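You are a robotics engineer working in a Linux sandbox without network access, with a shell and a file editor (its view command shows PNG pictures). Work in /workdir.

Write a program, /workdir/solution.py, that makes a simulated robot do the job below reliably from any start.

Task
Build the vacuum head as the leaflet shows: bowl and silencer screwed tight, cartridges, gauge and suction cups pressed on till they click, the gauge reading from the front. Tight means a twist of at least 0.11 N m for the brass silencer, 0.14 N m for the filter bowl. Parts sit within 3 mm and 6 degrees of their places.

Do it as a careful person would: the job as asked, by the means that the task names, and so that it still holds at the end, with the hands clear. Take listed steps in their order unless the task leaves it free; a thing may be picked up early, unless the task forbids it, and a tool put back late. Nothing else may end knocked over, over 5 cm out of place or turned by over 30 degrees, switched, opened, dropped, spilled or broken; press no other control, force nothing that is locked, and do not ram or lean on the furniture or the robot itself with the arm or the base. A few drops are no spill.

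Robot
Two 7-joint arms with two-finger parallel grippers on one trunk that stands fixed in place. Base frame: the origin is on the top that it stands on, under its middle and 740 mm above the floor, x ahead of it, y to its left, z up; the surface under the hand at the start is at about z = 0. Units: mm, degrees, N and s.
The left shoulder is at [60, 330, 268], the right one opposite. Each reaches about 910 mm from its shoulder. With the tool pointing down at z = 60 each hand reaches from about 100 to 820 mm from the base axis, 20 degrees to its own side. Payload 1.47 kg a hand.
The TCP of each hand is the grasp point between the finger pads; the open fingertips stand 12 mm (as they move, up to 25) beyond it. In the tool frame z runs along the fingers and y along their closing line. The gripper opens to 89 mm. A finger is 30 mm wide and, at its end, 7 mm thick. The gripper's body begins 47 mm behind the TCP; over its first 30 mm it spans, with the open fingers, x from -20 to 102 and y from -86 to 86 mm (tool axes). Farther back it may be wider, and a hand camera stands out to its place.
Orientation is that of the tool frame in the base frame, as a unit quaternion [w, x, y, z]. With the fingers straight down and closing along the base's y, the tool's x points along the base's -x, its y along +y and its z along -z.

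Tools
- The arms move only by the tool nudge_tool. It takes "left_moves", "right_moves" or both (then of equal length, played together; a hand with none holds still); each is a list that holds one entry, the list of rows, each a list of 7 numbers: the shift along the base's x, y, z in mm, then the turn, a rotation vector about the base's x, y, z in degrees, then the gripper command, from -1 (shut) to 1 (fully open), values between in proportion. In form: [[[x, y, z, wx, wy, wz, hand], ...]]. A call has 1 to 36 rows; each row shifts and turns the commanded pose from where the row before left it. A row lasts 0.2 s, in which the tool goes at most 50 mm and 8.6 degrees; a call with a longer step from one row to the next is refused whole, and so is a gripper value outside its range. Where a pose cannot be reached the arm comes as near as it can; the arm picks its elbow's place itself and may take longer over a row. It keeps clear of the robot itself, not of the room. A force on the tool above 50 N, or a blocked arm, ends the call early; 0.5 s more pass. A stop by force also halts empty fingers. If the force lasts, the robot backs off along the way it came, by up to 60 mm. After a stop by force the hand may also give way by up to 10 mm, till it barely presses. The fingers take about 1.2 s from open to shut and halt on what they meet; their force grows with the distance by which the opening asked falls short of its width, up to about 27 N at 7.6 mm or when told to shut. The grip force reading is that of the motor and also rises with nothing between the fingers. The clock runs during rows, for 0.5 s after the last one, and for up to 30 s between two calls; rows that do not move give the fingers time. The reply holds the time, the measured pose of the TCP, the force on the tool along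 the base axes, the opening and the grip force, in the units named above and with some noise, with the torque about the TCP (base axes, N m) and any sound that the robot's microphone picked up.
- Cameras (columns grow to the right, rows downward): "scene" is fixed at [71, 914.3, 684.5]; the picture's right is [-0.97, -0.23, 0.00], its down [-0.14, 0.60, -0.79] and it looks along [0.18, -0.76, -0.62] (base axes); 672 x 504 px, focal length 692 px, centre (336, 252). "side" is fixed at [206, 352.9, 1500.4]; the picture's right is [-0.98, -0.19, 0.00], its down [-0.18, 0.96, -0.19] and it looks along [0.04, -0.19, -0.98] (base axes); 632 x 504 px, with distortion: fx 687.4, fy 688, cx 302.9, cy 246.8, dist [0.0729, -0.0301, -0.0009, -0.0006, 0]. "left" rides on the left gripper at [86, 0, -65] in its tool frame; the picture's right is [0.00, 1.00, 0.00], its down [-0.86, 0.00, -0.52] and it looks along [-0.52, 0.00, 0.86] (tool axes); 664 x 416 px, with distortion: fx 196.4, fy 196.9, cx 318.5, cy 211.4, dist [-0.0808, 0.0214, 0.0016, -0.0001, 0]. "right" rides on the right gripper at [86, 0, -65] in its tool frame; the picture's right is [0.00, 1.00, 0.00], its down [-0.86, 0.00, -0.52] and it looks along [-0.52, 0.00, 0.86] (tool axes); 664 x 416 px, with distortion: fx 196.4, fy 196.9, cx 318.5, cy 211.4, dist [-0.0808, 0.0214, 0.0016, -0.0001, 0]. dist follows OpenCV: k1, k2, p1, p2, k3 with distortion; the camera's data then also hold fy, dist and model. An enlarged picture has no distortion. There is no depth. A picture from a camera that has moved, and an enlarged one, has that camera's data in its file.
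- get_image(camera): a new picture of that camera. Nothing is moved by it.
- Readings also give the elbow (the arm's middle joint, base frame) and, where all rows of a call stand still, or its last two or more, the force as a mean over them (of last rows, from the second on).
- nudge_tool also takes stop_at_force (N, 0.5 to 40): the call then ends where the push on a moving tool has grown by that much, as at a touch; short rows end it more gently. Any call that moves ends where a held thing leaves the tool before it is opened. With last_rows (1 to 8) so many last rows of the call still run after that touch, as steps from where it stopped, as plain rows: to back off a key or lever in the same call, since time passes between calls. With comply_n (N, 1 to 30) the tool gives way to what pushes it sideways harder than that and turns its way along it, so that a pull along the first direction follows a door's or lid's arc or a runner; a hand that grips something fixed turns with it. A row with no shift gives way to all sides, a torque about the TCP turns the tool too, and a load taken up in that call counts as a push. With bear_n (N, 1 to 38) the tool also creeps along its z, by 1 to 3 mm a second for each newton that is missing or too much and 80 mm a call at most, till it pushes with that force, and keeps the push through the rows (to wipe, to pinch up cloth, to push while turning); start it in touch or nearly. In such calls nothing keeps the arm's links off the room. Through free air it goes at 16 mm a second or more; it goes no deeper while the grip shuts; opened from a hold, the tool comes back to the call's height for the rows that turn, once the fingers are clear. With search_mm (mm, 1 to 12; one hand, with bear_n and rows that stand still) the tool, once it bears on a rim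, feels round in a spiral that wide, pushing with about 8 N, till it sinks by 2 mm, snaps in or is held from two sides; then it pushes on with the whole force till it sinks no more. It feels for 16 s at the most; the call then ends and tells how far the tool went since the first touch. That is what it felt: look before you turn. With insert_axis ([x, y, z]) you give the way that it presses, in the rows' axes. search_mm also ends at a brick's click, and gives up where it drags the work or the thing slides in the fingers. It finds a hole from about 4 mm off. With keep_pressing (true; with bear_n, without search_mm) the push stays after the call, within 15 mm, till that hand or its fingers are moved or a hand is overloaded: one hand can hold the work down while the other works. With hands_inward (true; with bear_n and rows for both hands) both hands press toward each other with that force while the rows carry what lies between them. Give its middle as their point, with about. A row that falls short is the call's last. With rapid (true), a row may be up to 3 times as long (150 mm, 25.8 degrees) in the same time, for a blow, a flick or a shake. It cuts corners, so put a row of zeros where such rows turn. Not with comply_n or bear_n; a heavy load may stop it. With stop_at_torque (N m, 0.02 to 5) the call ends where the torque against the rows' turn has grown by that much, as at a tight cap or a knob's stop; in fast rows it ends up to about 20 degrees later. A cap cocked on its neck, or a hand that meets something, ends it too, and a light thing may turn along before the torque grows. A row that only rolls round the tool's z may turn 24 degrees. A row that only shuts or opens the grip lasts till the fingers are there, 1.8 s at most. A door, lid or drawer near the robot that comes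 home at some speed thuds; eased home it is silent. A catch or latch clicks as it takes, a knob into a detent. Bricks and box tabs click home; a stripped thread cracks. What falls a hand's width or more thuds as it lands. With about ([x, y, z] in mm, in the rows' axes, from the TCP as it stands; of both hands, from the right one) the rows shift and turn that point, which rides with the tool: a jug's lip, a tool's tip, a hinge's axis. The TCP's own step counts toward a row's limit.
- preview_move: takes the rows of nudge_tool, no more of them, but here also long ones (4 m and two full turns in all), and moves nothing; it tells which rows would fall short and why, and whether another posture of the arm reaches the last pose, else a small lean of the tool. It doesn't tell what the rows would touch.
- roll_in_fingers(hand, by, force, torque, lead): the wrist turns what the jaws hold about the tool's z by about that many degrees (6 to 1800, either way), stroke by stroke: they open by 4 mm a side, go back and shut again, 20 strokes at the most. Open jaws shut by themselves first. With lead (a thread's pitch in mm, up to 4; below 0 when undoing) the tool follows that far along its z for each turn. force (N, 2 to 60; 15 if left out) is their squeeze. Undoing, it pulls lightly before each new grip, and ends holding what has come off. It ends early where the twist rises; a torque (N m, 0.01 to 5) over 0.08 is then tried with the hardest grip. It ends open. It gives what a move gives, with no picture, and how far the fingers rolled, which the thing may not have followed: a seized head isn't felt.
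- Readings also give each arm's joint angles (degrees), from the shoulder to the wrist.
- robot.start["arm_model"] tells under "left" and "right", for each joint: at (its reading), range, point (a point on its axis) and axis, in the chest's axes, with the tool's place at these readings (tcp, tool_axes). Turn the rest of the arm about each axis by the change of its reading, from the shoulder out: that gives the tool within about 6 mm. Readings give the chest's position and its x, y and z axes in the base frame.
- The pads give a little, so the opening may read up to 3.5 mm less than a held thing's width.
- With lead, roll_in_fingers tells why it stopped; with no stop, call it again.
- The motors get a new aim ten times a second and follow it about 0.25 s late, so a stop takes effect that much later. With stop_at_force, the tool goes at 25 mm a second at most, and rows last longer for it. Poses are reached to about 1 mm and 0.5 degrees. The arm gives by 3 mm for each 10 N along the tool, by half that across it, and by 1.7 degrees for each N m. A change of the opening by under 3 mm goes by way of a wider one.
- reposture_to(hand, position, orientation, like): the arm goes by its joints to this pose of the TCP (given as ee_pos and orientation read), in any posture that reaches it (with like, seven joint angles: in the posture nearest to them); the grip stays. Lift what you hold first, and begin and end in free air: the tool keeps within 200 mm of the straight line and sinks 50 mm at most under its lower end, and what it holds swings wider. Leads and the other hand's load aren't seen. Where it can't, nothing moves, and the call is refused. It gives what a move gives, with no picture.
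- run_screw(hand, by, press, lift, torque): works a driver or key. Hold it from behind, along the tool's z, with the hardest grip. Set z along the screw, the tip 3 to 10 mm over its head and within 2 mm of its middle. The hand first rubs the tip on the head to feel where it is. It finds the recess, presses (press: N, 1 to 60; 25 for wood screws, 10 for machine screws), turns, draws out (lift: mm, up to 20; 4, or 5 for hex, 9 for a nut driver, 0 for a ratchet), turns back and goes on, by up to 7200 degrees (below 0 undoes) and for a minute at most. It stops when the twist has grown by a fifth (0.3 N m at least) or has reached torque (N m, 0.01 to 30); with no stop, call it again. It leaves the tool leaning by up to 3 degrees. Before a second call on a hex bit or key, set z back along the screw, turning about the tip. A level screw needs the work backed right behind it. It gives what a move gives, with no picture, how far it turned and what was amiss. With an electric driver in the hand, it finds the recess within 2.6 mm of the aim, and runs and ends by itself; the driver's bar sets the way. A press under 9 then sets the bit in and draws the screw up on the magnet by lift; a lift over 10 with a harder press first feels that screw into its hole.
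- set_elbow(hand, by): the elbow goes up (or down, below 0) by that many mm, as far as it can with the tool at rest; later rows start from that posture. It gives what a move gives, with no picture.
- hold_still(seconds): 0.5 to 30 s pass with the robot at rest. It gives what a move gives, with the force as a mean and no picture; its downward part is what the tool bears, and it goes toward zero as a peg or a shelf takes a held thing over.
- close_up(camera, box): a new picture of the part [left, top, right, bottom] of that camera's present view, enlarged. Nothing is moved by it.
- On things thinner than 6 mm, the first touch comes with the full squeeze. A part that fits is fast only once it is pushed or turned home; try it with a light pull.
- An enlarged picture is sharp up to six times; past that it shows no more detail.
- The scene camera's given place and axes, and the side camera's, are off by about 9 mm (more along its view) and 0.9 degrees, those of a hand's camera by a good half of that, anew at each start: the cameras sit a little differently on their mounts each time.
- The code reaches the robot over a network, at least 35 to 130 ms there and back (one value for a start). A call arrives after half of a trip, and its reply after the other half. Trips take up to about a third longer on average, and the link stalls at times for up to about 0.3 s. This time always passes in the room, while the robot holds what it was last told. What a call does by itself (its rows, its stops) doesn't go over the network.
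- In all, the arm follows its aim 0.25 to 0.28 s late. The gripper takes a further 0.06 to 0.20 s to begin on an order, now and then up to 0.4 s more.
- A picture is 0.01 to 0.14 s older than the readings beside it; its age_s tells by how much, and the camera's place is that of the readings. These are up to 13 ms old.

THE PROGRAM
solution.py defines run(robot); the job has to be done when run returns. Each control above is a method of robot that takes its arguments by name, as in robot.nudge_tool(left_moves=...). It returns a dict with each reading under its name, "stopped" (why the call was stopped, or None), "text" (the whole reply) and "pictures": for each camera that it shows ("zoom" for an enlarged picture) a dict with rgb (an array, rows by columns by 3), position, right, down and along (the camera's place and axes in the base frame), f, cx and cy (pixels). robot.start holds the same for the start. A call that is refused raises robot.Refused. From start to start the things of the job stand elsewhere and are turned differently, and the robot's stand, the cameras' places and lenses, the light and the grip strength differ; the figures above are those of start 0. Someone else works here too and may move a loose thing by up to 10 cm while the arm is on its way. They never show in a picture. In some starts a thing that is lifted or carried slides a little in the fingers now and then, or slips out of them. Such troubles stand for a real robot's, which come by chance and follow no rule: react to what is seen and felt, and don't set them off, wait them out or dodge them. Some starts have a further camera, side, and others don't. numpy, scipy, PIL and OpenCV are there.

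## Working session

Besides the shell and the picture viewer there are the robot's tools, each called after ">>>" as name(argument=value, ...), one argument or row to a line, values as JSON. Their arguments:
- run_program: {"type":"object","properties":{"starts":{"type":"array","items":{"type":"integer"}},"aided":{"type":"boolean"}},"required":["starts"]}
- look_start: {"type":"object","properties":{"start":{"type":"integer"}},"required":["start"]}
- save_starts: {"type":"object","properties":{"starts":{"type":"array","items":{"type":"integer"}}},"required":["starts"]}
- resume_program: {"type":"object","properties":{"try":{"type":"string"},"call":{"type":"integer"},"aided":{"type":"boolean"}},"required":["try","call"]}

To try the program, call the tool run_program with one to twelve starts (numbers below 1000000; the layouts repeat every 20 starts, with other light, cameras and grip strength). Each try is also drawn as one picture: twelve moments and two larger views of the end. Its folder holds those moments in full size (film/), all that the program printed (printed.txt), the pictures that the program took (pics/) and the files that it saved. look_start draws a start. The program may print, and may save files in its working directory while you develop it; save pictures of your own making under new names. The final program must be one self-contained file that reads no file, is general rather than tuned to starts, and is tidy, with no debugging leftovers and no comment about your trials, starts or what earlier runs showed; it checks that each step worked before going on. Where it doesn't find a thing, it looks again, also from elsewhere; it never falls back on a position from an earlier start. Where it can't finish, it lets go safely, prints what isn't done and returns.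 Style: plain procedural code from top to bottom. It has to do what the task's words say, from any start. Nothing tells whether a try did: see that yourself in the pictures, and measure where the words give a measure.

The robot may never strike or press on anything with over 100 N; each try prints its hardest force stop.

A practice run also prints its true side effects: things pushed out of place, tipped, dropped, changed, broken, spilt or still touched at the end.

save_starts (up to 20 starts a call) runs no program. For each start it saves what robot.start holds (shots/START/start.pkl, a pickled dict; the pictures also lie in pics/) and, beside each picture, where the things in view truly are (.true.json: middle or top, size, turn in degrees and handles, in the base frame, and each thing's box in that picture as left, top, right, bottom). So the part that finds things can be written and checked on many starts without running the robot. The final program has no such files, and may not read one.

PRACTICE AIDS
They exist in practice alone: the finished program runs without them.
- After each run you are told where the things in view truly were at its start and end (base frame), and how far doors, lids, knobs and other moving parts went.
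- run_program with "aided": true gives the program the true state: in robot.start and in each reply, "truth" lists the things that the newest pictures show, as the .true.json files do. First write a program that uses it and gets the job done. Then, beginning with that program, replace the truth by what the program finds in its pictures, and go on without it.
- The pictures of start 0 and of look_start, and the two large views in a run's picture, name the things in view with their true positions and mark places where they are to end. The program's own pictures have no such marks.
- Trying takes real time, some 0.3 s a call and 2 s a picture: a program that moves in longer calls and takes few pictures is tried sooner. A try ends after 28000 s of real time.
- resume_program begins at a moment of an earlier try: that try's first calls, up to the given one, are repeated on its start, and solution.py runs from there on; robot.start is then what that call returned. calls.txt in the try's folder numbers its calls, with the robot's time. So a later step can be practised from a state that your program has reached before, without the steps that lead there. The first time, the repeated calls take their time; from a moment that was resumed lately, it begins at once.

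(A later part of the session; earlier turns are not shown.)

View /tmp/probe.png

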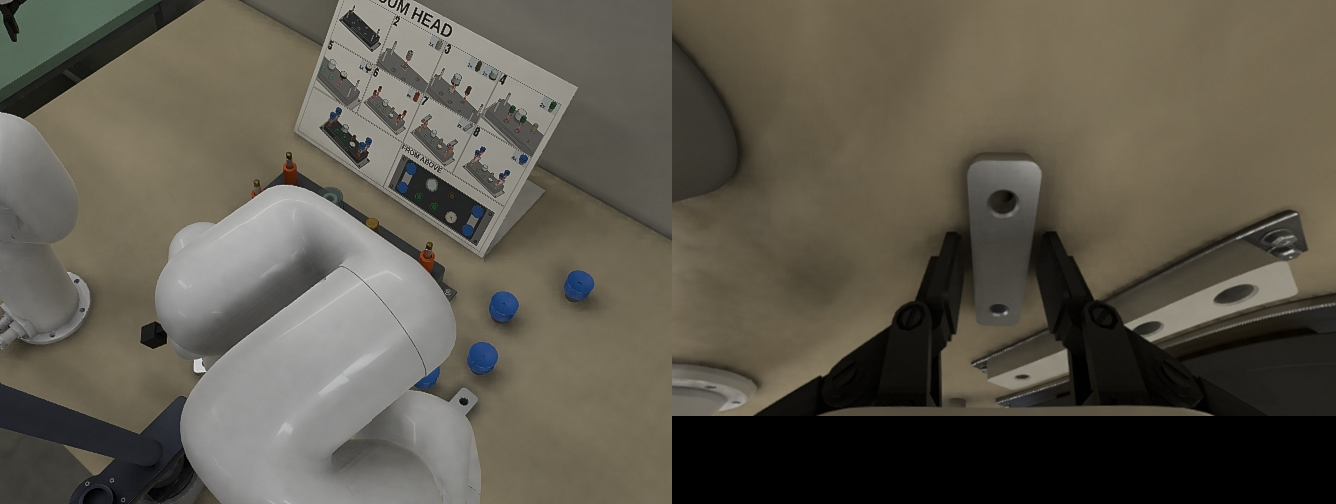

